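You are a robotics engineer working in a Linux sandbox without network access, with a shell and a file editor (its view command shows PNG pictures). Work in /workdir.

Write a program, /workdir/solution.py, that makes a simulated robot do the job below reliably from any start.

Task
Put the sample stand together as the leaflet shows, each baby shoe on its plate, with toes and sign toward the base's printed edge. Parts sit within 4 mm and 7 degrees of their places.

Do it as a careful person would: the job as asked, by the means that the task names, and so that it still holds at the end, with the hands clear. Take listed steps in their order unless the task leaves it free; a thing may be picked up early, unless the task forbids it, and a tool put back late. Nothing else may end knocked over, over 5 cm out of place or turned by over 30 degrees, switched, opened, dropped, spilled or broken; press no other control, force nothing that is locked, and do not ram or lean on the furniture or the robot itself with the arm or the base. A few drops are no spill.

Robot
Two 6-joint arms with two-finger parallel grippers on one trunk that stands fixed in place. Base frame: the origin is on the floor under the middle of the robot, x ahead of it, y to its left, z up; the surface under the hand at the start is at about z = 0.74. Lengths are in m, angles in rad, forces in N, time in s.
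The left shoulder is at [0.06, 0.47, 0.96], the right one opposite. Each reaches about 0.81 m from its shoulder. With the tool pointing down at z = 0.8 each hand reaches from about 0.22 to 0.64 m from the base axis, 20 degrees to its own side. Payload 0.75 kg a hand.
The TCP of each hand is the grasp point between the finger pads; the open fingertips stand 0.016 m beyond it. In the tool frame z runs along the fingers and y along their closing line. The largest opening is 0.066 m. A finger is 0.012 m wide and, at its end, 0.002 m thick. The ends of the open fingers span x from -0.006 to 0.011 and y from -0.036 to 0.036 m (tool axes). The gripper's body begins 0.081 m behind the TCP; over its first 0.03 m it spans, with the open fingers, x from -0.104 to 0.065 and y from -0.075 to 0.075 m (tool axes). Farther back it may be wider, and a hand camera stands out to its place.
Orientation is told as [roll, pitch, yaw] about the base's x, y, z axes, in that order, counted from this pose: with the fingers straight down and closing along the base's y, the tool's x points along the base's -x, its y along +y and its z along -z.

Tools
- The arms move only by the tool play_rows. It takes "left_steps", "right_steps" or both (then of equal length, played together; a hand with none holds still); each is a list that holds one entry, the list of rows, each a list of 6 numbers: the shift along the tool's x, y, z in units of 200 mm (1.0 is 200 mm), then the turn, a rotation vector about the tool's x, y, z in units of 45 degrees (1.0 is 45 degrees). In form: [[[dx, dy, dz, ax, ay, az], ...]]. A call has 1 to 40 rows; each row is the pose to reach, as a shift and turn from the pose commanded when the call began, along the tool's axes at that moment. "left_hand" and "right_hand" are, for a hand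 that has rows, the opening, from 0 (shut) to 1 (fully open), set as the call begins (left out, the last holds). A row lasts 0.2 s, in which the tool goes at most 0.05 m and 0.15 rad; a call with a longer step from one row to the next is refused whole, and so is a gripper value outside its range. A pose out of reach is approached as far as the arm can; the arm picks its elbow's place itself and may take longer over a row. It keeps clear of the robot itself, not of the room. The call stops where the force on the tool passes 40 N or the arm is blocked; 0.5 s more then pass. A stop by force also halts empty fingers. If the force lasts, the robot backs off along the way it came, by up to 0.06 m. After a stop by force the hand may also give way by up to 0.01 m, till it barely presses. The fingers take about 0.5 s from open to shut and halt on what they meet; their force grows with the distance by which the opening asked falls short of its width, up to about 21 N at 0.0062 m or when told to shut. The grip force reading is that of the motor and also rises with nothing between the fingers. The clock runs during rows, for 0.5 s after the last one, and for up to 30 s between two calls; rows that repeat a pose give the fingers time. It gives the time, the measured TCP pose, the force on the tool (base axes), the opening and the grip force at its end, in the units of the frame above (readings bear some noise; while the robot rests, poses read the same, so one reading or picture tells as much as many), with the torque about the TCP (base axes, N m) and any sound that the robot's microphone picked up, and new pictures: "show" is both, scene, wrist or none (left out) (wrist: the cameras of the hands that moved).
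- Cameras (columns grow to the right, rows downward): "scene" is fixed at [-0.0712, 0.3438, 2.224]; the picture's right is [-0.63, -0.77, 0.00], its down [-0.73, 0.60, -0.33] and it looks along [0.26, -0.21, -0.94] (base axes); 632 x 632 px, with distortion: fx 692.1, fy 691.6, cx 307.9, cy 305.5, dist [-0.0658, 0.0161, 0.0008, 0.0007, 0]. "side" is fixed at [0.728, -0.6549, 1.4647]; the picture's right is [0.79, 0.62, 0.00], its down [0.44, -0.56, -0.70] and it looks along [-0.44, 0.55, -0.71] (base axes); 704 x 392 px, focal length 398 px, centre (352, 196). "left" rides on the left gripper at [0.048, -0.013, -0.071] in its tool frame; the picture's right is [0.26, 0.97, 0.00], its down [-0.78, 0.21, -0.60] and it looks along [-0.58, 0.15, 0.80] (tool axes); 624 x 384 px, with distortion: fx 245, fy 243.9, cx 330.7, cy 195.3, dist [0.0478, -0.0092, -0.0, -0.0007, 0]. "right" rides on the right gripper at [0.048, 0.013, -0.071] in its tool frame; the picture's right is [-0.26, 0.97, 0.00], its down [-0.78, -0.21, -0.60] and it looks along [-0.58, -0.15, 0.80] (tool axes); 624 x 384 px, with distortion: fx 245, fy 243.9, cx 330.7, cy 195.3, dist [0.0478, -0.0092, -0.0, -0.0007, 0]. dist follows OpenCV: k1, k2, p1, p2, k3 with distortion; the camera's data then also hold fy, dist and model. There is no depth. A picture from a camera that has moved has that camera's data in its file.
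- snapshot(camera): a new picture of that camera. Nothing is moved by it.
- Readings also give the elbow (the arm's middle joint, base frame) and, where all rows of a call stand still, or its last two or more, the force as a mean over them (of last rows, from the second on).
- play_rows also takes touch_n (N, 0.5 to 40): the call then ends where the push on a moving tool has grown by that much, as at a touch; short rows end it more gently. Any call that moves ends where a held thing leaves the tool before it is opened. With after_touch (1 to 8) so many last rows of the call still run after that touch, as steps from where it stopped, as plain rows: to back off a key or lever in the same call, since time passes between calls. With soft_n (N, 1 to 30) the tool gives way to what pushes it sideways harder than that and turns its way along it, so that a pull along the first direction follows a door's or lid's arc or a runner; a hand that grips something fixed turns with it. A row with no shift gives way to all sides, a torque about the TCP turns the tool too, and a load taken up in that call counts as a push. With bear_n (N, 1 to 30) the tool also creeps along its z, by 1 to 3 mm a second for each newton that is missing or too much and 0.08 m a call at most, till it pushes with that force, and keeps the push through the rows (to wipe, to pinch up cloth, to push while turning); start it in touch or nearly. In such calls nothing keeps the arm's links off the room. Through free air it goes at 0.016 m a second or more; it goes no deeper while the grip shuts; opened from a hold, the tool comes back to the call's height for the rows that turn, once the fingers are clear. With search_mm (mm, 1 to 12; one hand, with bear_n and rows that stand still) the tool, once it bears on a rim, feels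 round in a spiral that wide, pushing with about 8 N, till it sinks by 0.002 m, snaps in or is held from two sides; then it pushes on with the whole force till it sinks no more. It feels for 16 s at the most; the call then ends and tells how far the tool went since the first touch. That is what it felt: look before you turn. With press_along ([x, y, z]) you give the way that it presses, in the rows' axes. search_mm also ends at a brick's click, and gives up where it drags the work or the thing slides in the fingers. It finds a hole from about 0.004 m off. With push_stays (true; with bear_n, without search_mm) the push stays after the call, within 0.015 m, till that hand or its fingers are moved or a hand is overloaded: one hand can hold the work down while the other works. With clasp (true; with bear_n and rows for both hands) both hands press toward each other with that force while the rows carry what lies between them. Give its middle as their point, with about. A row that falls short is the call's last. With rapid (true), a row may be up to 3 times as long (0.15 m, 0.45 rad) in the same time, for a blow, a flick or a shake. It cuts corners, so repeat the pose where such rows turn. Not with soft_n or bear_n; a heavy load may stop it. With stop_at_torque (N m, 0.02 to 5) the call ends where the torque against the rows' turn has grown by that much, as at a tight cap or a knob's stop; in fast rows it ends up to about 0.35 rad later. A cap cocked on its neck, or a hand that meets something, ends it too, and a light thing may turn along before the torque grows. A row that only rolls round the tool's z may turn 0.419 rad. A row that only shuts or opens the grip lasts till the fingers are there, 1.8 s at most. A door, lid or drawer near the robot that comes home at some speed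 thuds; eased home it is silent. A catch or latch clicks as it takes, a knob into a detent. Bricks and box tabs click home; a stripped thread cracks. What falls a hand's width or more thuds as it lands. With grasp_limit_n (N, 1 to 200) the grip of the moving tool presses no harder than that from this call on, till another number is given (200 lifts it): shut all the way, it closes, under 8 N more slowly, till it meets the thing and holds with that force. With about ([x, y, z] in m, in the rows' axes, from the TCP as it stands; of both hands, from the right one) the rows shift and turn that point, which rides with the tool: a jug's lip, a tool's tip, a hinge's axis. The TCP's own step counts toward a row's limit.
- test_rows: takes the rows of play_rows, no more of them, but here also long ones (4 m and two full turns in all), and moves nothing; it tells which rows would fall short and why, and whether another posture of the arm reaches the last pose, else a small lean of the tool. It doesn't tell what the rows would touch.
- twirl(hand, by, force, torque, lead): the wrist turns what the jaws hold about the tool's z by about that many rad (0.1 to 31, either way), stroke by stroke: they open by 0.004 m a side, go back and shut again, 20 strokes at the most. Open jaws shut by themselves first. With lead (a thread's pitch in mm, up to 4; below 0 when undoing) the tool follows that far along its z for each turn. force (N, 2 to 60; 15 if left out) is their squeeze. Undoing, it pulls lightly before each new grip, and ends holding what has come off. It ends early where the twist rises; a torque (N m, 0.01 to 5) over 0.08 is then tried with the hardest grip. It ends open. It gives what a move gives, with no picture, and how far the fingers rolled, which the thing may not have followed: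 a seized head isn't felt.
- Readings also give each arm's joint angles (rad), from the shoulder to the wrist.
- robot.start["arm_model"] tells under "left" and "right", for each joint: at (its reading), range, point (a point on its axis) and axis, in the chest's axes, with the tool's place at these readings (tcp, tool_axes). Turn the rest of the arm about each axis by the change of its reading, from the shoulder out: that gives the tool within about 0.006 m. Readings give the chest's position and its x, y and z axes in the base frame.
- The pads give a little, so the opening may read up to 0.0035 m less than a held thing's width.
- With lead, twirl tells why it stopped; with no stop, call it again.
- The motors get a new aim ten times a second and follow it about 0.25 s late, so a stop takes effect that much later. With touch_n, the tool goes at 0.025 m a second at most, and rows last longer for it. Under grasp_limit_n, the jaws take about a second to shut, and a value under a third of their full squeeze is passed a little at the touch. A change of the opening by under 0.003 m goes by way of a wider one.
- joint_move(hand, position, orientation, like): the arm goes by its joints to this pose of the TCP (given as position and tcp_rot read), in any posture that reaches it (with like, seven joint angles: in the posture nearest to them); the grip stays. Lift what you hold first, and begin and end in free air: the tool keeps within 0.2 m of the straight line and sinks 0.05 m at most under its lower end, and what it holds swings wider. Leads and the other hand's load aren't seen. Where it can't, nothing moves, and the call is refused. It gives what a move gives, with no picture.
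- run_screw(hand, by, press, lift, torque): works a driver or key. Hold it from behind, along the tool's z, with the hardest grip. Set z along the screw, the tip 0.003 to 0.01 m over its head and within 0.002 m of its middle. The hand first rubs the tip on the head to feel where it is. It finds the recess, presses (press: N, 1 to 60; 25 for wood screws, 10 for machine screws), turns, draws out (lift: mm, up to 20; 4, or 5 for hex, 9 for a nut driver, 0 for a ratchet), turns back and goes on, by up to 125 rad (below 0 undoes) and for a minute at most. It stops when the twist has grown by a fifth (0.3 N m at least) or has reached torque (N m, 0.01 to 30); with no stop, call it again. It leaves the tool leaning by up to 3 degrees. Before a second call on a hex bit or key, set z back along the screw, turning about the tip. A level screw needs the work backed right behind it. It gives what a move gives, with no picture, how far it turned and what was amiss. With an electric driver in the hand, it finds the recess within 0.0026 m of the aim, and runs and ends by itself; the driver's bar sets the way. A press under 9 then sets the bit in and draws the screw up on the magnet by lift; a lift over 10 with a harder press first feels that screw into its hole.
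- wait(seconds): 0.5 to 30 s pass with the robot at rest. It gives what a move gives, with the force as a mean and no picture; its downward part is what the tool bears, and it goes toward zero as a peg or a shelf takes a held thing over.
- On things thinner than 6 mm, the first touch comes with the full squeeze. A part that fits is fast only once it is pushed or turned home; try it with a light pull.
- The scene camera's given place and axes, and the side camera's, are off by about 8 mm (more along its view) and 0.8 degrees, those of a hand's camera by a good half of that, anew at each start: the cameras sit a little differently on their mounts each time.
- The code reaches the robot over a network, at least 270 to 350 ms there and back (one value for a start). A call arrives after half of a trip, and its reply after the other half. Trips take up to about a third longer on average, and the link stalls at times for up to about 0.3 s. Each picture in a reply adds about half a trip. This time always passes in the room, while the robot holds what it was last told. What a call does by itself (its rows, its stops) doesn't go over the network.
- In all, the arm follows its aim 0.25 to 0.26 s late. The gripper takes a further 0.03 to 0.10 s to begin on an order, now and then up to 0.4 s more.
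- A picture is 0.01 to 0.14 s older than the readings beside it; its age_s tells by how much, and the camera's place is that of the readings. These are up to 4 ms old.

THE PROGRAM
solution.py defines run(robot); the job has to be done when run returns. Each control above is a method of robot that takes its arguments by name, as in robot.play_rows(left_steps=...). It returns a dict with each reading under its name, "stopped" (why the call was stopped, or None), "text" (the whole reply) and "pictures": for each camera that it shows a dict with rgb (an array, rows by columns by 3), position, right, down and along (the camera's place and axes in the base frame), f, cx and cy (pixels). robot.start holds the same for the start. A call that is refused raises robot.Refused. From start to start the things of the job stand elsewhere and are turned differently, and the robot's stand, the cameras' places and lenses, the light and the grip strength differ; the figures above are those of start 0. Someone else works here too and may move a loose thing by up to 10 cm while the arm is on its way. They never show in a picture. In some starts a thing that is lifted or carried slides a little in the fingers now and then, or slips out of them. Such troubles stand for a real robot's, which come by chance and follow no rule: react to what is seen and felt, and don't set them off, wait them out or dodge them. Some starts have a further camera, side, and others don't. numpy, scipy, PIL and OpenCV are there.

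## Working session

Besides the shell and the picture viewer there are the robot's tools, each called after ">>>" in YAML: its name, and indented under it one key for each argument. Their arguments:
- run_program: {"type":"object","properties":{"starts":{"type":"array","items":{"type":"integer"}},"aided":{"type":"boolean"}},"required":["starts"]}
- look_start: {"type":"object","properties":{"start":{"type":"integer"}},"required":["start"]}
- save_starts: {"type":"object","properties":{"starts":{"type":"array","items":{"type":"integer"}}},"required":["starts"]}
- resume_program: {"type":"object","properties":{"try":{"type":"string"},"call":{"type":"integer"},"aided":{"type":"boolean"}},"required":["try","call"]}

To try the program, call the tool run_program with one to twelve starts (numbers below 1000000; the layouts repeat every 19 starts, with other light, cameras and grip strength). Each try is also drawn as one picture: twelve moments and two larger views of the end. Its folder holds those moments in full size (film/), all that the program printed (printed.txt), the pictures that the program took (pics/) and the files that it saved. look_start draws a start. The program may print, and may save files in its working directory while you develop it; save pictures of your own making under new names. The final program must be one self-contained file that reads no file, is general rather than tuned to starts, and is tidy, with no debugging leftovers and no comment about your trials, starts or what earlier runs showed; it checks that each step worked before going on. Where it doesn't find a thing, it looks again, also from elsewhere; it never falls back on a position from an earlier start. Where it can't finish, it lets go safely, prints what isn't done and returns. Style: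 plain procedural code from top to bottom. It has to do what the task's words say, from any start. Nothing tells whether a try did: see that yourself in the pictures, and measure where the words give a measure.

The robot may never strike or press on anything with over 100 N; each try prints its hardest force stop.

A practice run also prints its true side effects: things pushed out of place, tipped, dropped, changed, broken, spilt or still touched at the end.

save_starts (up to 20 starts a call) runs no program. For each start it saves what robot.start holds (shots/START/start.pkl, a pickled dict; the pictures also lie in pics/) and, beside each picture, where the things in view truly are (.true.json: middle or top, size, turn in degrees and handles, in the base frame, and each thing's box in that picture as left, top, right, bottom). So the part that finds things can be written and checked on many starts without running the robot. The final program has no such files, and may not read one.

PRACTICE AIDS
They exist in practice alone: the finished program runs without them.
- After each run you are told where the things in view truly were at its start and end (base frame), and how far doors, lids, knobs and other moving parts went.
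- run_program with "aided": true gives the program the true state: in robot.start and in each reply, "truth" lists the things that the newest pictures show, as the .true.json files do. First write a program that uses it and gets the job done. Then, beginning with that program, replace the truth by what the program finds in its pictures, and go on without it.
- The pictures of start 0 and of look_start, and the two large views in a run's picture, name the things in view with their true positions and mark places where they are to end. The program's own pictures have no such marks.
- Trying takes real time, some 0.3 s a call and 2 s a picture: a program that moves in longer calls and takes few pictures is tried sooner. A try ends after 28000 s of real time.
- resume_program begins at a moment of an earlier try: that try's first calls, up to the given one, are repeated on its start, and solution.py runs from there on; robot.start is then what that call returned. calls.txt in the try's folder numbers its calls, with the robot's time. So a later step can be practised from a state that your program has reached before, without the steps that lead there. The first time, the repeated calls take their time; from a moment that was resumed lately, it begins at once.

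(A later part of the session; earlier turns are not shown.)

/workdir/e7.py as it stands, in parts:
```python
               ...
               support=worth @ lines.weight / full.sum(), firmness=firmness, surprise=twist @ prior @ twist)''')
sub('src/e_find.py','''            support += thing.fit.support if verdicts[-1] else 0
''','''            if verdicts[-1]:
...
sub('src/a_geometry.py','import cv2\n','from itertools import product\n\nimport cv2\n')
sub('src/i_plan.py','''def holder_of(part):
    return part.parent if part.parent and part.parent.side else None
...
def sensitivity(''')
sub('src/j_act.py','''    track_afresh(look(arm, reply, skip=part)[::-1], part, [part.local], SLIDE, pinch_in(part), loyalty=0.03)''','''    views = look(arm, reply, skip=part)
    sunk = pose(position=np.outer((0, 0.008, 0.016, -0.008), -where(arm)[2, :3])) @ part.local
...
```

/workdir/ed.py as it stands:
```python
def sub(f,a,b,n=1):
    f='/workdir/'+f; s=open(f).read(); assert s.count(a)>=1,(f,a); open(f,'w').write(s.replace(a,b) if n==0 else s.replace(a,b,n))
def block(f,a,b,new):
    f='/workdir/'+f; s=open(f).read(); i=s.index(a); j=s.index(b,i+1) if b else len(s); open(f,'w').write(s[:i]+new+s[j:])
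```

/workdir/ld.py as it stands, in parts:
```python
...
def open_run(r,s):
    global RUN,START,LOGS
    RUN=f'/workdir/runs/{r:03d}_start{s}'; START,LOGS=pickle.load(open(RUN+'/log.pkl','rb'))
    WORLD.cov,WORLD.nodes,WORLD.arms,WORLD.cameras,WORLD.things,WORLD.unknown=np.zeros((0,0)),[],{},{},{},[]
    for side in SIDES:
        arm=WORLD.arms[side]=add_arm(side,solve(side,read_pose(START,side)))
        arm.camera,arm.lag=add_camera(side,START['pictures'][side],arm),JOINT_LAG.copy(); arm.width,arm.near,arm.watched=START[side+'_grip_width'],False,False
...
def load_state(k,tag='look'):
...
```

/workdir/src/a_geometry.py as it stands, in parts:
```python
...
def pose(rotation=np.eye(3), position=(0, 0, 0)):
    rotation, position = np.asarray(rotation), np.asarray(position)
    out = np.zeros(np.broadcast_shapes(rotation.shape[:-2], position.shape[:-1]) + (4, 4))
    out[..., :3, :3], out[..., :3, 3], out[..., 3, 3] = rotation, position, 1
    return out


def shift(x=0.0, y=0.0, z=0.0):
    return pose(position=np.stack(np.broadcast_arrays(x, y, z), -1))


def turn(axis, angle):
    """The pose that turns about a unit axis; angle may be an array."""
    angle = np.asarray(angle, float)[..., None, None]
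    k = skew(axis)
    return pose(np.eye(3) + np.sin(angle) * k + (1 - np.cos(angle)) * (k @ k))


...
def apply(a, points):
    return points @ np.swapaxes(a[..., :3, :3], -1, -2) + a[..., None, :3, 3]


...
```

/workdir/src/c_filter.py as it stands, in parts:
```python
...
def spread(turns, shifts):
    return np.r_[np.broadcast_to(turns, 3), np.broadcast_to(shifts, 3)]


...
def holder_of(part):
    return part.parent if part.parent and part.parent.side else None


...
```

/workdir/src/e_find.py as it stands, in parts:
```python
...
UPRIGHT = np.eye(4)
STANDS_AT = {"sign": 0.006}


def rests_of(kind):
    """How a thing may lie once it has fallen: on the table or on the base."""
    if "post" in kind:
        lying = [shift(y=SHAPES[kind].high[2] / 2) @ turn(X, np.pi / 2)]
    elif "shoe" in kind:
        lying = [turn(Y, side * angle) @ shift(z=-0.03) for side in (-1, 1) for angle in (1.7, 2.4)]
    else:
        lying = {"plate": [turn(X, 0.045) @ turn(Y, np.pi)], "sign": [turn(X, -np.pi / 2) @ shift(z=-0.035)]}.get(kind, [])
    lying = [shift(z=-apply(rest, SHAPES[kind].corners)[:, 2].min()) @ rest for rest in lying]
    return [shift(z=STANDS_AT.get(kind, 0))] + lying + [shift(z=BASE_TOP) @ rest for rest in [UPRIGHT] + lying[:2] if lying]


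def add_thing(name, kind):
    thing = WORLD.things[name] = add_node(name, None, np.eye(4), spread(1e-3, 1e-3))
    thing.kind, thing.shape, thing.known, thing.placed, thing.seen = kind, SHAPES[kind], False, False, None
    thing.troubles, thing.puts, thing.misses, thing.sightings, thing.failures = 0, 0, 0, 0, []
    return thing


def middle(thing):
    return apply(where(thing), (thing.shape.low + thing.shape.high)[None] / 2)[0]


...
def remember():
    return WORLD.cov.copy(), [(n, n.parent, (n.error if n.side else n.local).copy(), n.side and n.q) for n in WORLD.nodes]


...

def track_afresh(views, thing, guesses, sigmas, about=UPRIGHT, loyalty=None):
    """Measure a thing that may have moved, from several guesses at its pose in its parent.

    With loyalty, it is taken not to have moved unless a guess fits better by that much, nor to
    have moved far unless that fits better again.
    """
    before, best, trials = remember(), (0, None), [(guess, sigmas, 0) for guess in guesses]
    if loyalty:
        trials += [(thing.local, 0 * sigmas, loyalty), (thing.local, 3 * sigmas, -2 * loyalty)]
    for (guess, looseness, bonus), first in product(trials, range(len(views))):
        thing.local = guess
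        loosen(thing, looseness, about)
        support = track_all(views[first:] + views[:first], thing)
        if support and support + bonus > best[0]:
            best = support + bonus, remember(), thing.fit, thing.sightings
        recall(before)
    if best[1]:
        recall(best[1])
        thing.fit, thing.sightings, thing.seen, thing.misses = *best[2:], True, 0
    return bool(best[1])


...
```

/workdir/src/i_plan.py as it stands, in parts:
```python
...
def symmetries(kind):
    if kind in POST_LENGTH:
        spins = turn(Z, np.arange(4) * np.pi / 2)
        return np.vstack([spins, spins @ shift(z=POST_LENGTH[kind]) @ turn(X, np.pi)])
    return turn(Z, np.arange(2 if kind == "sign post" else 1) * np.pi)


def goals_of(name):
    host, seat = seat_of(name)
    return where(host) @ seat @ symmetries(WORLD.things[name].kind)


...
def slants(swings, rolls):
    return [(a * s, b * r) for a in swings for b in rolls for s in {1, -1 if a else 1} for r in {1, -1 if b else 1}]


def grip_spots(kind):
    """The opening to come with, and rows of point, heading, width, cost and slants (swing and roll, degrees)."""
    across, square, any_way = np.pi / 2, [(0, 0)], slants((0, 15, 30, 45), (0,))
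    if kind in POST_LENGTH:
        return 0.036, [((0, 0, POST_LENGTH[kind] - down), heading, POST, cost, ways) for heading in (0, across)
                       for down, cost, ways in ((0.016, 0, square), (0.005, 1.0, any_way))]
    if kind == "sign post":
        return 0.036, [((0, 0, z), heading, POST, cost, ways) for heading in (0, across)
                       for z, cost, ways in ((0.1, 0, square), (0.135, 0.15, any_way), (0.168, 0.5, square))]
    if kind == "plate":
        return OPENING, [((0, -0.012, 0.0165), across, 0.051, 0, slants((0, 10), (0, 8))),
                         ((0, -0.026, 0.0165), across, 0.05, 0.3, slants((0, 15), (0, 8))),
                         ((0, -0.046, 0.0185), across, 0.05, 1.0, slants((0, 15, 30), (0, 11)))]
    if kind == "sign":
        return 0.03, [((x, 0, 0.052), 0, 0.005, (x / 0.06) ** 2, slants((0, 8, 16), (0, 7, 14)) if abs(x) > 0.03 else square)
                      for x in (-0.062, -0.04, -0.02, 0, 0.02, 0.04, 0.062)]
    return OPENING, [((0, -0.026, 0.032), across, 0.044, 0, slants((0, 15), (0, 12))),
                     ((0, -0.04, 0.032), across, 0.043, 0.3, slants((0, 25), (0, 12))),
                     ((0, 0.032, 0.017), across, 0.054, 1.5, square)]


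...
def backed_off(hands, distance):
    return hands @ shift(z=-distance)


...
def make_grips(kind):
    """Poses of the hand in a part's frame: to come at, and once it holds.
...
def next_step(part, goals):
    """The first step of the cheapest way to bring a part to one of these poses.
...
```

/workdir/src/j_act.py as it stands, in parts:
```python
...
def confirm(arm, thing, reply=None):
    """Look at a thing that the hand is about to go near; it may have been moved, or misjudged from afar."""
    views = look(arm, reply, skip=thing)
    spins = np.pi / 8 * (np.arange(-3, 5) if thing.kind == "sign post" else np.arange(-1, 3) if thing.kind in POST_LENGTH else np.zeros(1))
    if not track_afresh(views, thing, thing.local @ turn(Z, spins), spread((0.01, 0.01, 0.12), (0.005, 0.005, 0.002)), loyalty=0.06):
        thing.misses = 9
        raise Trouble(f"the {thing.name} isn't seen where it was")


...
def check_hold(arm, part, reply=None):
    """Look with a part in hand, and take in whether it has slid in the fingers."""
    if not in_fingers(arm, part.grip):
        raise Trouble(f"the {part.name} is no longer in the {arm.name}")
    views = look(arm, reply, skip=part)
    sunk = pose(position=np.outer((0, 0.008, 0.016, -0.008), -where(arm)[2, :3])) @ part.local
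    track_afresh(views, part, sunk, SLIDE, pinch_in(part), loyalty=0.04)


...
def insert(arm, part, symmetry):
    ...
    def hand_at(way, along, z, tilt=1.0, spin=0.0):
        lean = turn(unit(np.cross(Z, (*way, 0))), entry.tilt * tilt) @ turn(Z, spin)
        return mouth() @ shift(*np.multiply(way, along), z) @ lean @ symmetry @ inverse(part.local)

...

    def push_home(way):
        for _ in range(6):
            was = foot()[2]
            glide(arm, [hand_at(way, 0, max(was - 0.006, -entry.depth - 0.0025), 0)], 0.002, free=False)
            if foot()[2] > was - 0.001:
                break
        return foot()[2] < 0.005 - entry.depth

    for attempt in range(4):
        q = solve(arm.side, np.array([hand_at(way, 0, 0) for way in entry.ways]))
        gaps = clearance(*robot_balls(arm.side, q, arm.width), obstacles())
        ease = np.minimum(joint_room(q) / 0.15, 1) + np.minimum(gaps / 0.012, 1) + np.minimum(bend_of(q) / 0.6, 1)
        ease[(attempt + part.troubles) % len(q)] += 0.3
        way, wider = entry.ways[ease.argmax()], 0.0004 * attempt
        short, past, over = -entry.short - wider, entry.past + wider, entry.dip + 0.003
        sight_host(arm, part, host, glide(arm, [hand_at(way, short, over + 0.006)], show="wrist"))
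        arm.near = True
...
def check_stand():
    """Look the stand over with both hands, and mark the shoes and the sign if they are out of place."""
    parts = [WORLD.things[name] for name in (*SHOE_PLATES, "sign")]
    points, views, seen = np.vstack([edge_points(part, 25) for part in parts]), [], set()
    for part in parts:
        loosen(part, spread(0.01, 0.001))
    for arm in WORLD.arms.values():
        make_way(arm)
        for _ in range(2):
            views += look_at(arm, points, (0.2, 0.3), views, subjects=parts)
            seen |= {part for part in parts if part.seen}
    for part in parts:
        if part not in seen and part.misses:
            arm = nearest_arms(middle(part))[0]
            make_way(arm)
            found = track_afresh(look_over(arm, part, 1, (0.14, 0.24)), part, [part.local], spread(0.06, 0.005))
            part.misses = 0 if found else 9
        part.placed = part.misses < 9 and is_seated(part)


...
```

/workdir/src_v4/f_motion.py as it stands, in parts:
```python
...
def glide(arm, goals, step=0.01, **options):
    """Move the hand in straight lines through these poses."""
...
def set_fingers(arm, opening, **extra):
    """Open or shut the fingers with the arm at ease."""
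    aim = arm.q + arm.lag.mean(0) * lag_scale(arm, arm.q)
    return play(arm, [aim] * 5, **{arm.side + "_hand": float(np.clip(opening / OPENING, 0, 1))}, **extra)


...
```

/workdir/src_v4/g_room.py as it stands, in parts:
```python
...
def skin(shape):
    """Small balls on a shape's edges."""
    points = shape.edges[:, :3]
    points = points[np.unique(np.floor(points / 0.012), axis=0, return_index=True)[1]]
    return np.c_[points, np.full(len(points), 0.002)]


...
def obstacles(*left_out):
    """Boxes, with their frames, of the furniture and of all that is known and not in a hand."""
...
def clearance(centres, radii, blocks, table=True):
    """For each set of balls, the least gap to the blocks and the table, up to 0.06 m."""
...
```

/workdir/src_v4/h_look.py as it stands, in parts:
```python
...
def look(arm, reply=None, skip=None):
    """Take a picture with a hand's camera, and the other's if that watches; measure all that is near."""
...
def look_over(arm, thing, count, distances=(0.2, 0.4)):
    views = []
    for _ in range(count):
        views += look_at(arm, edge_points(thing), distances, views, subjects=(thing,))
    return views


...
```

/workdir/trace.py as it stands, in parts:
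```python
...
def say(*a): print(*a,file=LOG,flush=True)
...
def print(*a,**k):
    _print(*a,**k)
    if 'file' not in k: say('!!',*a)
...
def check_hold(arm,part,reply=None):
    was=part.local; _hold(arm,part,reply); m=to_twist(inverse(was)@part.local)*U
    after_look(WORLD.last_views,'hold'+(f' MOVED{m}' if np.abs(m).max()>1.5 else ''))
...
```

```bash
cd /workdir; cat > e8.py <<'EOF'
from ed import *
block('src/e_find.py','def track_afresh(','    for (guess, looseness','''def track_afresh(views, thing, guesses, sigmas, about=UPRIGHT, loyalty=0.0):
    """Measure a thing that may have moved, from several guesses at its pose in its parent.

    With loyalty, it is taken not to have moved unless a guess fits better by that much, nor to
    have moved far unless that fits better again.
    """
    before, best, trials = remember(), (0, None), [(guess, sigmas, -loyalty / 2) for guess in guesses]
    if loyalty:
        trials += [(thing.local, share * sigmas, bonus * loyalty) for share, bonus in ((0, 1), (1, 0), (3, -2))]
''')
sub('src/j_act.py','np.outer((0, 0.008, 0.016, -0.008),','np.outer((0.008, 0.016, -0.008),')
sub('src/j_act.py','''    spins = np.pi / 8 * (np.arange(-3, 5) if thing.kind == "sign post" else np.arange(-1, 3) if thing.kind in POST_LENGTH else np.zeros(1))
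''','''    spins = np.pi / 8 * np.array((-3, -2, -1, 1, 2, 3, 4) if thing.kind == "sign post" else (-1, 1, 2) if thing.kind in POST_LENGTH else ())
''')
sub('src/j_act.py','track_afresh(look_over(arm, part, 1, (0.14, 0.24)), part, [part.local], spread(0.06, 0.005))','track_afresh(look_over(arm, part, 1, (0.14, 0.24)), part, [part.local], spread(0.06, 0.005))')
block('src/j_act.py','    def push_home(way):','    for attempt in range(4):','''    def push_home(way):
        """Go down till the part stops; True if that is at about the right depth."""
        for _ in range(9):
            was = foot()[2]
            glide(arm, [hand_at(way, 0, np.clip(-entry.depth - 0.0025, was - 0.006, was - 0.003), 0)], 0.002, free=False)
            if foot()[2] > was - 0.001:
                return foot()[2] < 0.005 - entry.depth
        return False

''')
EOF
python3 e8.py; cat > gl.py <<'EOF'
"""plan for fallen parts: python3 gl.py"""
exec(open('ld.py').read())
import re
t0=time.time(); WORLD.grips={kind: make_grips(kind) for kind in (*HOLES, "plate", *SHOE_PLATES, "sign")}
print({k:(len(g.cost),int((g.slant==0).sum())) for k,g in WORLD.grips.items()},round(time.time()-t0,1))
rng=np.random.default_rng(0)
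for name in sys.argv[1:]:
  out=[]
  for run,s in [(21,7),(21,10),(21,14),(21,16)]:
    open_run(run,s); tr=open(RUN+'/trace.txt').read(); K=int(re.search(r'#(\d+) pick \w+ hand '+name,tr)[1])
    k=max(x for x in (int(re.search(r'(\d+)look',f)[1]) for f in glob.glob(RUN+'/st/*look.pkl')) if x>0 and x<=K+3); load_state(k); part=WORLD.things[name]; home=middle(part)
    for rest in rests_of(part.kind)[1:3]:
      if rest[2,3]>.05 or apply(rest,part.shape.corners)[:,2].min()>.01: continue
      n=0
      while n<3:
        P=shift(*home[:2]+rng.normal(0,.05,2),TABLE)@turn(Z,rng.uniform(0,7))@rest; b=skin(part.shape)
        if clearance(apply(P,b[:,:3])[None],b[:,3],obstacles(part),table=False)[0]<.003: continue
        n+=1; part.local=P; st=next_step(part,goals_of(name)); out.append(f'{st.cost:.1f}')
  print(name,*out,flush=True)
EOF
python3 gl.py "short post" "long post" "sign post" "low plate" "pink shoe"
```

```text
{'short post': (928, 400), 'medium post': (912, 384), 'long post': (856, 328), 'sign post': (338, 158), 'plate': (556, 126), 'yellow shoe': (317, 114), 'pink shoe': (317, 114), 'blue shoe': (317, 114), 'sign': (1646, 238)} 1.3
short post inf inf inf inf inf inf inf inf inf inf inf inf
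long post inf inf inf inf inf inf inf inf inf inf inf inf
sign post inf inf inf inf inf inf inf inf inf inf inf inf
low plate 9.3 9.3 9.3 12.8 12.4 12.6 9.4 9.3 9.3 12.3 12.3 12.3
pink shoe inf inf inf inf inf inf inf inf inf inf inf inf
```

```bash
cd /workdir; cat > e9.py <<'EOF'
from ed import *
sub('src/i_plan.py','''    if kind in POST_LENGTH:
        over =''','''    if "post" in kind:
        # A post that has fallen is taken with the very tips of the fingers.
        rows += [(backed_off(hand, 0.006), backed_off(held, 0.006), width, cost, 1, rough, back)
                 for hand, held, width, cost, slant, rough, back in rows if not slant and abs(hand[2, 2]) < 0.8]
    if kind in POST_LENGTH:
        over =''')
sub('src/i_plan.py','''                     ((0, 0.032, 0.017), across, 0.054, 1.5, square)]''','''                     ((0, 0.032, 0.017), across, 0.054, 1.5, square),
                     ((0, 0.036, 0.021), across, 0.04, 0, slants((0,), (90,)))]''')
EOF
python3 e9.py; python3 gl.py "short post" "long post" "sign post" "pink shoe"; cat > rs.py <<'EOF'
exec(open('ld.py').read())
# stable rests of the hulls
for kind in ('pink shoe','plate','sign post'):
    s=SHAPES[kind]; pts=s.corners; H=ConvexHull(pts)
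    for com in ([(0,0,.018),(0,0,.026)] if 'shoe' in kind else [(0,-.002,.0135)] if kind=='plate' else [(0,0,.1)]):
        com=np.array(com); out={}
        for e,sx in zip(H.equations,H.simplices):
            p=com-(e[:3]@com+e[3])*e[:3]; a,b,c=pts[sx]; w=np.linalg.lstsq(np.c_[b-a,c-a],p-a,rcond=None)[0]
            if w.min()>-1e-6 and w.sum()<1+1e-6: out[tuple(np.round(e[:3],2))]=round(-(e[:3]@com+e[3])*1e3,1)
        print(kind,com*1e3,[(tuple(float(x) for x in k),float(v)) for k,v in out.items()])
EOF
python3 rs.py
```

```text
{'short post': (1152, 400), 'medium post': (1136, 384), 'long post': (1072, 328), 'sign post': (464, 158), 'plate': (556, 126), 'yellow shoe': (345, 114), 'pink shoe': (345, 114), 'blue shoe': (345, 114), 'sign': (1646, 238)} 1.3
short post 4.6 4.6 4.6 2.2 4.3 2.3 9.7 2.5 8.0 4.3 inf 4.1
long post 3.1 3.0 2.4 inf 2.2 5.2 5.6 2.2 4.0 2.2 9.3 4.4
sign post 2.5 inf inf 3.9 3.9 5.7 inf 4.3 10.3 2.2 5.3 3.1
pink shoe 13.3 13.3 13.6 13.1 13.2 14.3 12.9 12.9 12.9 13.2 inf 13.2
pink shoe [ 0.  0. 18.] [((0.0, -0.98, -0.17), 67.9), ((-1.0, -0.08, 0.01), 26.5), ((-0.19, 0.55, 0.81), 39.9), ((1.0, -0.08, -0.03), 26.7), ((0.21, 0.55, 0.81), 39.9), ((0.0, 0.0, -1.0), 16.8)]
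pink shoe [ 0.  0. 26.] [((0.0, -0.98, -0.17), 69.3), ((-1.0, -0.08, 0.01), 26.4), ((-0.19, 0.55, 0.81), 33.5), ((-0.32, 0.54, 0.78), 33.7), ((1.0, -0.08, -0.03), 26.9), ((0.21, 0.55, 0.81), 33.4), ((0.56, 0.45, 0.69), 32.6), ((0.33, 0.53, 0.78), 33.6), ((-0.57, 0.45, 0.69), 32.6), ((0.0, 0.0, -1.0), 24.8)]
plate [ 0.  -2.  13.5] [((-0.0, -0.0, -1.0), 13.5), ((0.0, 0.05, 1.0), 9.0)]
sign post [  0.   0. 100.] [((0.0, 0.0, 1.0), 82.0), ((-0.0, -1.0, 0.0), 8.0), ((-1.0, 0.0, -0.07), 15.4), ((-0.0, -0.0, -1.0), 100.0), ((-0.0, 1.0, -0.0), 8.0), ((1.0, 0.0, -0.07), 15.4)]
```

```bash
cd /workdir; cat > e10.py <<'EOF'
from ed import *
block('src/e_find.py','def rests_of(','def add_thing(','''def rests_of(kind):
    """How a thing may rest: first as it stands at the start, then fallen, on the table or on the base."""
    lying = []
    for down in FALLS_ON.get(kind.split()[-1], ()):
        rest = pose(Rotation.align_vectors([-Z], [down])[0].as_matrix())
        corners = apply(rest, SHAPES[kind].corners)
        lying.append(shift(*-(corners.min(0) + corners.max(0))[:2] / 2, -corners[:, 2].min()) @ rest)
    return [shift(z=STANDS_AT.get(kind, 0))] + lying + [shift(z=BASE_TOP) @ rest for rest in [UPRIGHT] + lying if lying]


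''')
sub('src/e_find.py','''STANDS_AT = {"sign": 0.006}
''','''STANDS_AT = {"sign": 0.006}
# The directions, in its own axes, that may point down once a part has fallen.
FALLS_ON = {"post": [(0, -1, 0)], "plate": [(0, 0.05, 1)], "sign": [(0, 1, 0)],
            "shoe": [(1, -0.08, 0), (-1, -0.08, 0), (0.4, 0.5, 0.77), (-0.4, 0.5, 0.77)]}
''')
EOF
python3 e10.py; cat >> trace.py <<'EOF'
DROPS={19:[('short post','lift'),('pink shoe','hover')],20:[('long post','hover')],21:[('sign post','lift')],22:[('middle plate','hover')],
 23:[('medium post','lift'),('yellow shoe','lift')],25:[('blue shoe','hover')],27:[('high plate','hover'),('short post','hover')],28:[('sign','lift'),('sign post','hover')]}
DROPS=DROPS.get(int(os.getcwd().split('start')[-1]) if 'start' in os.getcwd() else -1,[])
def force_drop(arm,part,stage):
    if (part.name,stage) in DROPS and holder_of(part) is arm:
        DROPS.remove((part.name,stage)); say('!! FORCED DROP',part.name,stage)
        set_fingers(arm,arm.width+.008); set_fingers(arm,0); check_hold(arm,part)
_pick,_watch=pick,watch
def pick(arm,part,grip): _pick(arm,part,grip); force_drop(arm,part,'lift')
def watch(arm,part,*a): force_drop(arm,part,'hover'); _watch(arm,part,*a)
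EOF
python3 gl.py "pink shoe" "sign post"; (python3 fo.py 20:0 20:1 20:5 20:6 20:7 20:9 20:10 > fo1.txt 2>&1 &) ; python3 fo.py 21:7 21:10 21:14 21:15 21:16 21:17 21:18 > fo2.txt 2>&1; sleep 10; cat fo1.txt fo2.txt
```

```text
{'short post': (1152, 400), 'medium post': (1136, 384), 'long post': (1072, 328), 'sign post': (464, 158), 'plate': (556, 126), 'yellow shoe': (345, 114), 'pink shoe': (345, 114), 'blue shoe': (345, 114), 'sign': (1646, 238)} 1.3
pink shoe 13.3 13.3 13.3 13.3 13.3 13.3 13.1 13.2 13.1 13.2 14.3 13.2 12.9 12.9 12.9 12.9 12.9 12.9 13.1 13.1 13.2 13.1 15.6 13.1
sign post inf 2.4 inf 3.9 3.9 3.9 10.4 10.4 2.3 2.4 7.4 2.7
20 0 20 40  blue shoe 0.50 3/-0;
20 1 14 30  high plate 0.46 2/0;
20 5 14 30  pink shoe 0.45 3/1; high plate 0.49 3/0; long post 0.76 8/26;
20 6 14 32 
20 7 20 38 
20 9 14 33 
20 10 20 40 
21 7 22 40 
21 10 22 38  middle plate 0.62 9/-1;
21 14 22 39  sign 0.42 2/1; blue shoe 0.49 2/1; sign post 0.48 1/1;
21 15 22 38 
21 16 22 39  yellow shoe 0.47 1/1;
21 17 22 41 
21 18 22 42 
```

>>> run_program:
  starts: [19,20,21,22,23,25,27,28]
  aided: true

```text
start 19: the program ran to its end; ended at 1452 s after 445 calls; force stops 0; side effects: none; picture: runs/022_start19/film.png
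truly, at the start (base frame, m): stand base middle [0.457, 0.142, 0.752], turned -100.0 degrees; short post middle [0.396, 0.504, 0.767], turned -14.0 degrees; shoe plate middle [0.298, 0.606, 0.752], turned -144.0 degrees; yellow baby shoe middle [0.348, -0.195, 0.773], turned -107.0 degrees; medium post middle [0.495, 0.392, 0.787], turned -87.0 degrees; shoe plate middle [0.288, 0.455, 0.752], turned 99.0 degrees; pink baby shoe middle [0.338, -0.377, 0.773], turned 91.0 degrees; long post middle [0.489, 0.492, 0.802], turned -87.0 degrees; shoe plate middle [0.319, 0.364, 0.752], turned -88.0 degrees; light blue baby shoe middle [0.301, -0.084, 0.773], turned -78.0 degrees; sign post middle [0.467, 0.349, 0.831], turned -179.0 degrees; purple sign middle [0.491, -0.133, 0.781], turned -107.0 degrees; shoe strap middle [0.355, -0.197, 0.79], turned to -0.0 degrees (shut 0.0, open 110.0); shoe strap middle [0.309, -0.083, 0.79], turned to -0.0 degrees (shut 0.0, open 110.0); shoe strap middle [0.331, -0.377, 0.79], turned to -0.0 degrees (shut 0.0, open 110.0); sign block middle [0.491, -0.133, 0.749], turned -107.0 degrees
truly, at the end (base frame, m): stand base middle [0.457, 0.142, 0.752], turned -100.0 degrees; short post middle [0.45, 0.245, 0.773], turned -10.0 degrees; shoe plate middle [0.433, 0.147, 0.829], turned 80.0 degrees; yellow baby shoe middle [0.455, 0.244, 0.839], turned 80.0 degrees; medium post middle [0.433, 0.147, 0.788], turned -100.0 degrees; shoe plate middle [0.451, 0.245, 0.799], turned 80.0 degrees; pink baby shoe middle [0.435, 0.145, 0.869], turned 83.0 degrees; long post middle [0.415, 0.048, 0.803], turned 80.0 degrees; shoe plate middle [0.415, 0.049, 0.859], turned 80.0 degrees; light blue baby shoe middle [0.419, 0.048, 0.899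], turned 80.0 degrees; sign post middle [0.538, 0.127, 0.837], turned 80.0 degrees; purple sign middle [0.491, -0.133, 0.781], turned -107.0 degrees; post rack middle [0.491, 0.467, 0.75], turned -87.0 degrees; shoe strap middle [0.448, 0.246, 0.856], turned to -0.0 degrees (shut 0.0, open 110.0)
truly, parts that move: shoe strap turns from 0 (shut) to 110 (open) degrees: -0 at the start, -0 to -0 on the way, -0 at the end; shoe strap turns from 0 (shut) to 110 (open) degrees: -0 at the start, -0 to -0 on the way, -0 at the end; shoe strap turns from 0 (shut) to 110 (open) degrees: -0 at the start, -0 to -0 on the way, -0 at the end; shoe strap turns from 0 (shut) to 110 (open) degrees: -0 at the start, -0 to -0 on the way, -0 at the end; shoe strap turns from 0 (shut) to 110 (open) degrees: -0 at the start, -0 to -0 on the way, -0 at the end; shoe strap turns from 0 (shut) to 110 (open) degrees: -0 at the start, -0 to -0 on the way, -0 at the end; shoe strap turns from 0 (shut) to 110 (open) degrees: -0 at the start, -0 to -0 on the way, -0 at the end; shoe strap turns from 0 (shut) to 110 (open) degrees: -0 at the start, -0 to -0 on the way, -0 at the end
short post: the short post is no longer in the left hand
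low plate: the left hand was stopped: stopped in row 11 (left hand): the held thing left the tool; the commanded pose is now the measured one
pink shoe: the pink shoe is no longer in the left hand
stopped: the pink shoe can't be found
not in place: pink shoe, sign

start 20: the program ran to its end; ended at 677 s after 213 calls; force stops 0; side effects: none; picture: runs/022_start20/film.png
truly, at the start (base frame, m): stand base middle [0.339, 0.204, 0.752], turned -93.0 degrees; short post middle [0.504, 0.296, 0.767], turned 8.0 degrees; shoe plate middle [0.282, 0.609, 0.752], turned -74.0 degrees; yellow baby shoe middle [0.359, -0.108, 0.773], turned 55.0 degrees; medium post middle [0.582, 0.39, 0.787], turned -84.0 degrees; shoe plate middle [0.317, 0.507, 0.752], turned -94.0 degrees; pink baby shoe middle [0.374, -0.323, 0.773], turned 95.0 degrees; long post middle [0.571, 0.489, 0.802], turned -84.0 degrees; shoe plate middle [0.39, 0.409, 0.752], turned -89.0 degrees; light blue baby shoe middle [0.54, 0.054, 0.773], turned 1.0 degrees; sign post middle [0.422, 0.722, 0.831], turned -135.0 degrees; purple sign middle [0.519, -0.102, 0.781], turned -123.0 degrees; shoe strap middle [0.353, -0.104, 0.79], turned to -0.0 degrees (shut 0.0, open 110.0); shoe strap middle [0.54, 0.061, 0.79], turned to -0.0 degrees (shut 0.0, open 110.0); shoe strap middle [0.366, -0.324, 0.79], turned to -0.0 degrees (shut 0.0, open 110.0); sign block middle [0.519, -0.102, 0.749], turned -123.0 degrees
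truly, at the end (base frame, m): stand base middle [0.339, 0.203, 0.752], turned -93.0 degrees; short post middle [0.319, 0.305, 0.773], turned -3.0 degrees; shoe plate middle [0.282, 0.609, 0.752], turned -74.0 degrees; yellow baby shoe middle [0.359, -0.108, 0.773], turned 55.0 degrees; medium post middle [0.314, 0.205, 0.788], turned 87.0 degrees; shoe plate middle [0.331, 0.443, 0.755], turned -162.0 degrees; pink baby shoe middle [0.374, -0.323, 0.773], turned 95.0 degrees; long post middle [0.309, 0.105, 0.803], turned -93.0 degrees; shoe plate middle [0.393, 0.402, 0.753], turned -78.0 degrees; light blue baby shoe middle [0.54, 0.054, 0.773], turned 1.0 degrees; sign post middle [0.421, 0.199, 0.837], turned 87.0 degrees; purple sign middle [0.519, -0.102, 0.781], turned -123.0 degrees; shoe strap middle [0.366, -0.324, 0.79], turned to -0.0 degrees (shut 0.0, open 110.0); post rack middle [0.574, 0.464, 0.75], turned -84.0 degrees
truly, parts that move: shoe strap turns from 0 (shut) to 110 (open) degrees: -0 at the start, -0 to -0 on the way, -0 at the end; shoe strap turns from 0 (shut) to 110 (open) degrees: -0 at the start, -0 to -0 on the way, -0 at the end; shoe strap turns from 0 (shut) to 110 (open) degrees: -0 at the start, -0 to -0 on the way, -0 at the end; shoe strap turns from 0 (shut) to 110 (open) degrees: -0 at the start, -0 to -0 on the way, -0 at the end
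long post: the long post is no longer in the left hand
low plate: the left hand was stopped: stopped in row 16 (left hand): the held thing left the tool; the commanded pose is now the measured one
low plate: no way is seen to bring the low plate to its place
low plate: no way is seen to bring the low plate to its place
low plate: no way is seen to bring the low plate to its place
low plate: no way is seen to bring the low plate to its place
low plate: no way is seen to bring the low plate to its place
low plate: no way is seen to bring the low plate to its place
low plate: no way is seen to bring the low plate to its place
low plate: no way is seen to bring the low plate to its place
low plate: no way is seen to bring the low plate to its place
low plate: no way is seen to bring the low plate to its place
low plate: no way is seen to bring the low plate to its place
low plate: no way is seen to bring the low plate to its place
low plate: no way is seen to bring the low plate to its place
low plate: no way is seen to bring the low plate to its place
stopped: the low plate won't come to its place
not in place: low plate, middle plate, high plate, yellow shoe, pink shoe, blue shoe, sign

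start 21: the program ran to its end; ended at 751 s after 211 calls; force stops 0; side effects: none; picture: runs/022_start21/film.png
truly, at the start (base frame, m): stand base middle [0.359, 0.325, 0.752], turned -107.0 degrees; short post middle [0.424, 0.58, 0.767], turned -148.0 degrees; shoe plate middle [0.408, 0.854, 0.752], turned 90.0 degrees; yellow baby shoe middle [0.598, 0.17, 0.773], turned 1.0 degrees; medium post middle [0.577, 0.607, 0.787], turned -79.0 degrees; shoe plate middle [0.258, 0.713, 0.752], turned -13.0 degrees; pink baby shoe middle [0.294, -0.159, 0.773], turned -61.0 degrees; long post middle [0.558, 0.705, 0.802], turned -79.0 degrees; shoe plate middle [0.263, 0.561, 0.752], turned -90.0 degrees; light blue baby shoe middle [0.345, -0.026, 0.773], turned -106.0 degrees; sign post middle [0.628, 0.482, 0.831], turned 1.0 degrees; purple sign middle [0.506, 0.009, 0.781], turned -87.0 degrees; shoe strap middle [0.352, -0.029, 0.79], turned to -0.0 degrees (shut 0.0, open 110.0); shoe strap middle [0.301, -0.156, 0.79], turned to -0.0 degrees (shut 0.0, open 110.0); shoe strap middle [0.598, 0.177, 0.79], turned to -0.0 degrees (shut 0.0, open 110.0); sign block middle [0.506, 0.009, 0.749], turned -87.0 degrees
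truly, at the end (base frame, m): stand base middle [0.359, 0.325, 0.752], turned -107.0 degrees; short post middle [0.364, 0.428, 0.773], turned 163.0 degrees; shoe plate middle [0.408, 0.854, 0.752], turned 90.0 degrees; yellow baby shoe middle [0.598, 0.17, 0.773], turned 1.0 degrees; medium post middle [0.335, 0.332, 0.788], turned 164.0 degrees; shoe plate middle [0.258, 0.713, 0.752], turned -13.0 degrees; pink baby shoe middle [0.294, -0.159, 0.773], turned -61.0 degrees; long post middle [0.306, 0.237, 0.803], turned 164.0 degrees; shoe plate middle [0.263, 0.561, 0.752], turned -90.0 degrees; light blue baby shoe middle [0.345, -0.026, 0.773], turned -106.0 degrees; sign post middle [0.437, 0.301, 0.837], turned 73.0 degrees; purple sign middle [0.506, 0.009, 0.781], turned -87.0 degrees
truly, parts that move: shoe strap turns from 0 (shut) to 110 (open) degrees: -0 at the start, -0 to -0 on the way, -0 at the end; shoe strap turns from 0 (shut) to 110 (open) degrees: -0 at the start, -0 to -0 on the way, -0 at the end; shoe strap turns from 0 (shut) to 110 (open) degrees: -0 at the start, -0 to -0 on the way, -0 at the end; shoe strap turns from 0 (shut) to 110 (open) degrees: -0 at the start, -0 to -0 on the way, -0 at the end
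low plate: no clear way for the right hand
low plate: no clear way for the right hand
low plate: no clear way for the right hand
low plate: no clear way for the right hand
low plate: no clear way for the right hand
low plate: no clear way for the right hand
low plate: no clear way for the right hand
low plate: no clear way for the right hand
low plate: no clear way for the right hand
low plate: no clear way for the right hand
low plate: no clear way for the right hand
low plate: no clear way for the right hand
low plate: no clear way for the right hand
low plate: no clear way for the right hand
low plate: no clear way for the right hand
low plate: no clear way for the right hand
stopped: the low plate won't come to its place
not in place: low plate, middle plate, high plate, yellow shoe, pink shoe, blue shoe, sign

start 22: the program ran to its end; ended at 817 s after 242 calls; force stops 0; side effects: none; picture: runs/022_start22/film.png
truly, at the start (base frame, m): stand base middle [0.481, 0.245, 0.752], turned -86.0 degrees; short post middle [0.623, 0.32, 0.767], turned 108.0 degrees; shoe plate middle [0.488, 0.705, 0.752], turned -3.0 degrees; yellow baby shoe middle [0.406, -0.088, 0.773], turned -83.0 degrees; medium post middle [0.599, 0.496, 0.787], turned -86.0 degrees; shoe plate middle [0.427, 0.574, 0.752], turned -87.0 degrees; pink baby shoe middle [0.459, -0.224, 0.773], turned 159.0 degrees; long post middle [0.593, 0.596, 0.802], turned -86.0 degrees; shoe plate middle [0.457, 0.463, 0.752], turned -85.0 degrees; light blue baby shoe middle [0.362, 0.02, 0.773], turned -83.0 degrees; sign post middle [0.759, 0.423, 0.831], turned -13.0 degrees; purple sign middle [0.584, -0.085, 0.781], turned -106.0 degrees; shoe strap middle [0.413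, -0.088, 0.79], turned to -0.0 degrees (shut 0.0, open 110.0); shoe strap middle [0.456, -0.231, 0.79], turned to -0.0 degrees (shut 0.0, open 110.0); shoe strap middle [0.369, 0.021, 0.79], turned to -0.0 degrees (shut 0.0, open 110.0); sign block middle [0.584, -0.085, 0.749], turned -106.0 degrees
truly, at the end (base frame, m): stand base middle [0.481, 0.245, 0.752], turned -86.0 degrees; short post middle [0.449, 0.343, 0.773], turned 4.0 degrees; shoe plate middle [0.45, 0.343, 0.799], turned 94.0 degrees; yellow baby shoe middle [0.406, -0.088, 0.773], turned -83.0 degrees; medium post middle [0.456, 0.244, 0.788], turned 94.0 degrees; shoe plate middle [0.353, 0.243, 0.766], turned 85.0 degrees; pink baby shoe middle [0.459, -0.224, 0.773], turned 159.0 degrees; long post middle [0.463, 0.144, 0.803], turned -176.0 degrees; shoe plate middle [0.457, 0.463, 0.752], turned -85.0 degrees; light blue baby shoe middle [0.362, 0.02, 0.773], turned -83.0 degrees; sign post middle [0.563, 0.251, 0.837], turned -86.0 degrees; purple sign middle [0.584, -0.085, 0.781], turned -106.0 degrees
truly, parts that move: shoe strap turns from 0 (shut) to 110 (open) degrees: -0 at the start, -0 to -0 on the way, -0 at the end; shoe strap turns from 0 (shut) to 110 (open) degrees: -0 at the start, -0 to -0 on the way, -0 at the end; shoe strap turns from 0 (shut) to 110 (open) degrees: -0 at the start, -0 to -0 on the way, -0 at the end; shoe strap turns from 0 (shut) to 110 (open) degrees: -0 at the start, -0 to -0 on the way, -0 at the end
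middle plate: the middle plate is no longer in the left hand
stopped: the middle plate can't be found
not in place: middle plate, high plate, yellow shoe, pink shoe, blue shoe, sign

start 23: the program ran to its end; ended at 1517 s after 515 calls; force stops 0; side effects: none; picture: runs/022_start23/film.png
truly, at the start (base frame, m): stand base middle [0.513, 0.208, 0.752], turned 173.0 degrees; short post middle [0.569, 0.692, 0.767], turned -108.0 degrees; shoe plate middle [0.412, 0.732, 0.752], turned 93.0 degrees; yellow baby shoe middle [0.434, -0.069, 0.773], turned -86.0 degrees; medium post middle [0.716, 0.478, 0.787], turned -81.0 degrees; shoe plate middle [0.385, 0.581, 0.752], turned 60.0 degrees; pink baby shoe middle [0.449, -0.212, 0.773], turned -135.0 degrees; long post middle [0.7, 0.577, 0.802], turned -81.0 degrees; shoe plate middle [0.552, 0.435, 0.752], turned -95.0 degrees; light blue baby shoe middle [0.386, 0.035, 0.773], turned -85.0 degrees; sign post middle [0.598, 0.589, 0.831], turned 81.0 degrees; purple sign middle [0.596, -0.082, 0.781], turned -80.0 degrees; shoe strap middle [0.441, -0.068, 0.79], turned to -0.0 degrees (shut 0.0, open 110.0); shoe strap middle [0.454, -0.217, 0.79], turned to -0.0 degrees (shut 0.0, open 110.0); shoe strap middle [0.394, 0.035, 0.79], turned to -0.0 degrees (shut 0.0, open 110.0); sign block middle [0.596, -0.082, 0.749], turned -80.0 degrees
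truly, at the end (base frame, m): stand base middle [0.513, 0.208, 0.752], turned 173.0 degrees; short post middle [0.615, 0.22, 0.773], turned -97.0 degrees; shoe plate middle [0.516, 0.232, 0.829], turned -6.0 degrees; yellow baby shoe middle [0.615, 0.215, 0.839], turned -7.0 degrees; medium post middle [0.516, 0.233, 0.788], turned 173.0 degrees; shoe plate middle [0.616, 0.219, 0.799], turned -7.0 degrees; pink baby shoe middle [0.517, 0.228, 0.869], turned -8.0 degrees; long post middle [0.417, 0.246, 0.803], turned 173.0 degrees; shoe plate middle [0.417, 0.245, 0.859], turned -7.0 degrees; light blue baby shoe middle [0.417, 0.241, 0.899], turned -7.0 degrees; sign post middle [0.502, 0.127, 0.837], turned -7.0 degrees; purple sign middle [0.501, 0.127, 0.951], turned 173.0 degrees; shoe strap middle [0.418, 0.248, 0.916], turned to -0.0 degrees (shut 0.0, open 110.0); shoe strap middle [0.518, 0.235, 0.886], turned to -0.0 degrees (shut 0.0, open 110.0)
truly, parts that move: shoe strap turns from 0 (shut) to 110 (open) degrees: -0 at the start, -0 to -0 on the way, -0 at the end; shoe strap turns from 0 (shut) to 110 (open) degrees: -0 at the start, -0 to -0 on the way, -0 at the end; shoe strap turns from 0 (shut) to 110 (open) degrees: -0 at the start, -0 to -0 on the way, -0 at the end; shoe strap turns from 0 (shut) to 110 (open) degrees: -0 at the start, -0 to -0 on the way, -0 at the end; shoe strap turns from 0 (shut) to 110 (open) degrees: -0 at the start, -0 to -0 on the way, -0 at the end; shoe strap turns from 0 (shut) to 110 (open) degrees: -0 at the start, -0 to -0 on the way, -0 at the end; shoe strap turns from 0 (shut) to 110 (open) degrees: -0 at the start, -0 to -0 on the way, -0 at the end; shoe strap turns from 0 (shut) to 110 (open) degrees: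 -0 at the start, -0 to -0 on the way, -0 at the end
medium post: the medium post is no longer in the left hand
low plate: the left hand was stopped: stopped in row 13 (left hand): the held thing left the tool; the commanded pose is now the measured one
yellow shoe: the yellow shoe is no longer in the right hand
the stand is put together

start 25: the program ran to its end; ended at 1152 s after 350 calls; force stops 0; side effects: none; picture: runs/022_start25/film.png
truly, at the start (base frame, m): stand base middle [0.439, 0.109, 0.752], turned -2.0 degrees; short post middle [0.42, 0.512, 0.767], turned 58.0 degrees; shoe plate middle [0.272, 0.633, 0.752], turned -10.0 degrees; yellow baby shoe middle [0.301, -0.178, 0.773], turned -83.0 degrees; medium post middle [0.649, 0.341, 0.787], turned -59.0 degrees; shoe plate middle [0.269, 0.452, 0.752], turned -98.0 degrees; pink baby shoe middle [0.344, -0.307, 0.773], turned -72.0 degrees; long post middle [0.597, 0.426, 0.802], turned -59.0 degrees; shoe plate middle [0.27, 0.278, 0.752], turned 85.0 degrees; light blue baby shoe middle [0.294, -0.07, 0.773], turned -81.0 degrees; sign post middle [0.505, 0.606, 0.831], turned 101.0 degrees; purple sign middle [0.511, -0.161, 0.781], turned -109.0 degrees; shoe strap middle [0.351, -0.305, 0.79], turned to -0.0 degrees (shut 0.0, open 110.0); shoe strap middle [0.309, -0.177, 0.79], turned to -0.0 degrees (shut 0.0, open 110.0); shoe strap middle [0.302, -0.069, 0.79], turned to -0.0 degrees (shut 0.0, open 110.0); sign block middle [0.511, -0.161, 0.749], turned -109.0 degrees
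truly, at the end (base frame, m): stand base middle [0.439, 0.109, 0.752], turned -2.0 degrees; short post middle [0.339, 0.088, 0.773], turned -2.0 degrees; shoe plate middle [0.339, 0.089, 0.799], turned 178.0 degrees; yellow baby shoe middle [0.339, 0.092, 0.839], turned 178.0 degrees; medium post middle [0.439, 0.084, 0.788], turned -92.0 degrees; shoe plate middle [0.539, 0.082, 0.859], turned 178.0 degrees; pink baby shoe middle [0.344, -0.307, 0.773], turned -72.0 degrees; long post middle [0.539, 0.081, 0.803], turned -92.0 degrees; shoe plate middle [0.438, 0.085, 0.829], turned 179.0 degrees; light blue baby shoe middle [0.538, 0.086, 0.899], turned 178.0 degrees; sign post middle [0.442, 0.191, 0.837], turned -2.0 degrees; purple sign middle [0.511, -0.161, 0.781], turned -109.0 degrees; shoe strap middle [0.351, -0.305, 0.79], turned to -0.0 degrees (shut 0.0, open 110.0)
truly, parts that move: shoe strap turns from 0 (shut) to 110 (open) degrees: -0 at the start, -0 to -0 on the way, -0 at the end; shoe strap turns from 0 (shut) to 110 (open) degrees: -0 at the start, -0 to -0 on the way, -0 at the end; shoe strap turns from 0 (shut) to 110 (open) degrees: -0 at the start, -0 to -0 on the way, -0 at the end; shoe strap turns from 0 (shut) to 110 (open) degrees: -0 at the start, -0 to -0 on the way, -0 at the end; shoe strap turns from 0 (shut) to 110 (open) degrees: -0 at the start, -0 to -0 on the way, -0 at the end; shoe strap turns from 0 (shut) to 110 (open) degrees: -0 at the start, -0 to -0 on the way, -0 at the end; shoe strap turns from 0 (shut) to 110 (open) degrees: -0 at the start, -0 to -0 on the way, -0 at the end; shoe strap turns from 0 (shut) to 110 (open) degrees: -0 at the start, -0 to -0 on the way, -0 at the end
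blue shoe: the blue shoe is no longer in the left hand
stopped: the blue shoe can't be found
not in place: pink shoe, blue shoe, sign

start 27: the program ran to its end; ended at 1022 s after 357 calls; force stops 0; side effects: none; picture: runs/022_start27/film.png
truly, at the start (base frame, m): stand base middle [0.49, 0.189, 0.752], turned -13.0 degrees; short post middle [0.788, 0.308, 0.767], turned -57.0 degrees; shoe plate middle [0.463, 0.686, 0.752], turned 121.0 degrees; yellow baby shoe middle [0.402, -0.125, 0.773], turned -90.0 degrees; medium post middle [0.595, 0.445, 0.787], turned -90.0 degrees; shoe plate middle [0.459, 0.549, 0.752], turned -112.0 degrees; pink baby shoe middle [0.467, -0.244, 0.773], turned -79.0 degrees; long post middle [0.595, 0.545, 0.802], turned -90.0 degrees; shoe plate middle [0.435, 0.4, 0.752], turned -77.0 degrees; light blue baby shoe middle [0.441, 0.0, 0.773], turned -85.0 degrees; sign post middle [0.763, 0.42, 0.831], turned -6.0 degrees; purple sign middle [0.631, -0.092, 0.781], turned -76.0 degrees; shoe strap middle [0.449, 0.001, 0.79], turned to -0.0 degrees (shut 0.0, open 110.0); shoe strap middle [0.41, -0.125, 0.79], turned to -0.0 degrees (shut 0.0, open 110.0); shoe strap middle [0.475, -0.242, 0.79], turned to -0.0 degrees (shut 0.0, open 110.0); sign block middle [0.631, -0.092, 0.749], turned -76.0 degrees
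truly, at the end (base frame, m): stand base middle [0.49, 0.189, 0.752], turned -13.0 degrees; short post middle [0.454, 0.343, 0.748], turned -104.0 degrees; shoe plate middle [0.463, 0.686, 0.752], turned 121.0 degrees; yellow baby shoe middle [0.402, -0.125, 0.773], turned -90.0 degrees; medium post middle [0.485, 0.165, 0.788], turned 167.0 degrees; shoe plate middle [0.459, 0.549, 0.752], turned -112.0 degrees; pink baby shoe middle [0.467, -0.244, 0.773], turned -79.0 degrees; long post middle [0.582, 0.142, 0.803], turned 167.0 degrees; shoe plate middle [0.435, 0.401, 0.752], turned -76.0 degrees; light blue baby shoe middle [0.441, 0.0, 0.773], turned -85.0 degrees; sign post middle [0.763, 0.42, 0.831], turned -6.0 degrees; purple sign middle [0.631, -0.092, 0.781], turned -76.0 degrees
truly, parts that move: shoe strap turns from 0 (shut) to 110 (open) degrees: -0 at the start, -0 to -0 on the way, -0 at the end; shoe strap turns from 0 (shut) to 110 (open) degrees: -0 at the start, -0 to -0 on the way, -0 at the end; shoe strap turns from 0 (shut) to 110 (open) degrees: -0 at the start, -0 to -0 on the way, -0 at the end; shoe strap turns from 0 (shut) to 110 (open) degrees: -0 at the start, -0 to -0 on the way, -0 at the end
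short post: the short post is no longer in the left hand
short post: the short post isn't in its place
short post: the short post doesn't go in
short post: the short post doesn't go in
short post: the short post isn't seen where it was
short post: no way is seen to bring the short post to its place
short post: no way is seen to bring the short post to its place
short post: no way is seen to bring the short post to its place
short post: no way is seen to bring the short post to its place
short post: no way is seen to bring the short post to its place
short post: no way is seen to bring the short post to its place
stopped: the short post won't come to its place
not in place: short post, sign post, low plate, middle plate, high plate, yellow shoe, pink shoe, blue shoe, sign

start 28: the program ran to its end; ended at 871 s after 270 calls; force stops 0; side effects: none; picture: runs/022_start28/film.png
truly, at the start (base frame, m): stand base middle [0.462, 0.238, 0.752], turned -94.0 degrees; short post middle [0.464, 0.625, 0.767], turned -83.0 degrees; shoe plate middle [0.383, 0.771, 0.752], turned 121.0 degrees; yellow baby shoe middle [0.389, -0.09, 0.773], turned -102.0 degrees; medium post middle [0.61, 0.504, 0.787], turned -91.0 degrees; shoe plate middle [0.739, 0.57, 0.752], turned -16.0 degrees; pink baby shoe middle [0.478, -0.257, 0.773], turned 136.0 degrees; long post middle [0.611, 0.604, 0.802], turned -91.0 degrees; shoe plate middle [0.424, 0.475, 0.752], turned -82.0 degrees; light blue baby shoe middle [0.383, 0.022, 0.773], turned -84.0 degrees; sign post middle [0.41, 0.558, 0.831], turned -143.0 degrees; purple sign middle [0.55, -0.047, 0.781], turned -116.0 degrees; shoe strap middle [0.397, -0.092, 0.79], turned to -0.0 degrees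 (shut 0.0, open 110.0); shoe strap middle [0.391, 0.023, 0.79], turned to -0.0 degrees (shut 0.0, open 110.0); shoe strap middle [0.472, -0.262, 0.79], turned to -0.0 degrees (shut 0.0, open 110.0); sign block middle [0.55, -0.047, 0.749], turned -116.0 degrees
truly, at the end (base frame, m): stand base middle [0.462, 0.238, 0.752], turned -94.0 degrees; short post middle [0.445, 0.339, 0.773], turned 86.0 degrees; shoe plate middle [0.438, 0.24, 0.829], turned 86.0 degrees; yellow baby shoe middle [0.389, -0.09, 0.773], turned -102.0 degrees; medium post middle [0.437, 0.239, 0.788], turned 176.0 degrees; shoe plate middle [0.386, 0.492, 0.752], turned -20.0 degrees; pink baby shoe middle [0.478, -0.257, 0.773], turned 136.0 degrees; long post middle [0.431, 0.14, 0.803], turned 86.0 degrees; shoe plate middle [0.445, 0.34, 0.799], turned 86.0 degrees; light blue baby shoe middle [0.383, 0.022, 0.773], turned -84.0 degrees; sign post middle [0.544, 0.232, 0.837], turned 86.0 degrees; purple sign middle [0.55, -0.047, 0.781], turned -116.0 degrees
truly, parts that move: shoe strap turns from 0 (shut) to 110 (open) degrees: -0 at the start, -0 to -0 on the way, -0 at the end; shoe strap turns from 0 (shut) to 110 (open) degrees: -0 at the start, -0 to -0 on the way, -0 at the end; shoe strap turns from 0 (shut) to 110 (open) degrees: -0 at the start, -0 to -0 on the way, -0 at the end; shoe strap turns from 0 (shut) to 110 (open) degrees: -0 at the start, -0 to -0 on the way, -0 at the end
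sign post: the sign post is no longer in the left hand
high plate: no way is seen to bring the high plate to its place
high plate: no way is seen to bring the high plate to its place
high plate: no way is seen to bring the high plate to its place
high plate: no way is seen to bring the high plate to its place
high plate: no way is seen to bring the high plate to its place
high plate: no way is seen to bring the high plate to its place
high plate: no way is seen to bring the high plate to its place
high plate: no way is seen to bring the high plate to its place
high plate: no way is seen to bring the high plate to its place
high plate: no way is seen to bring the high plate to its place
high plate: no way is seen to bring the high plate to its place
high plate: no way is seen to bring the high plate to its place
high plate: no way is seen to bring the high plate to its place
high plate: no way is seen to bring the high plate to its place
high plate: no way is seen to bring the high plate to its place
stopped: the high plate won't come to its place
not in place: high plate, yellow shoe, pink shoe, blue shoe, sign
```

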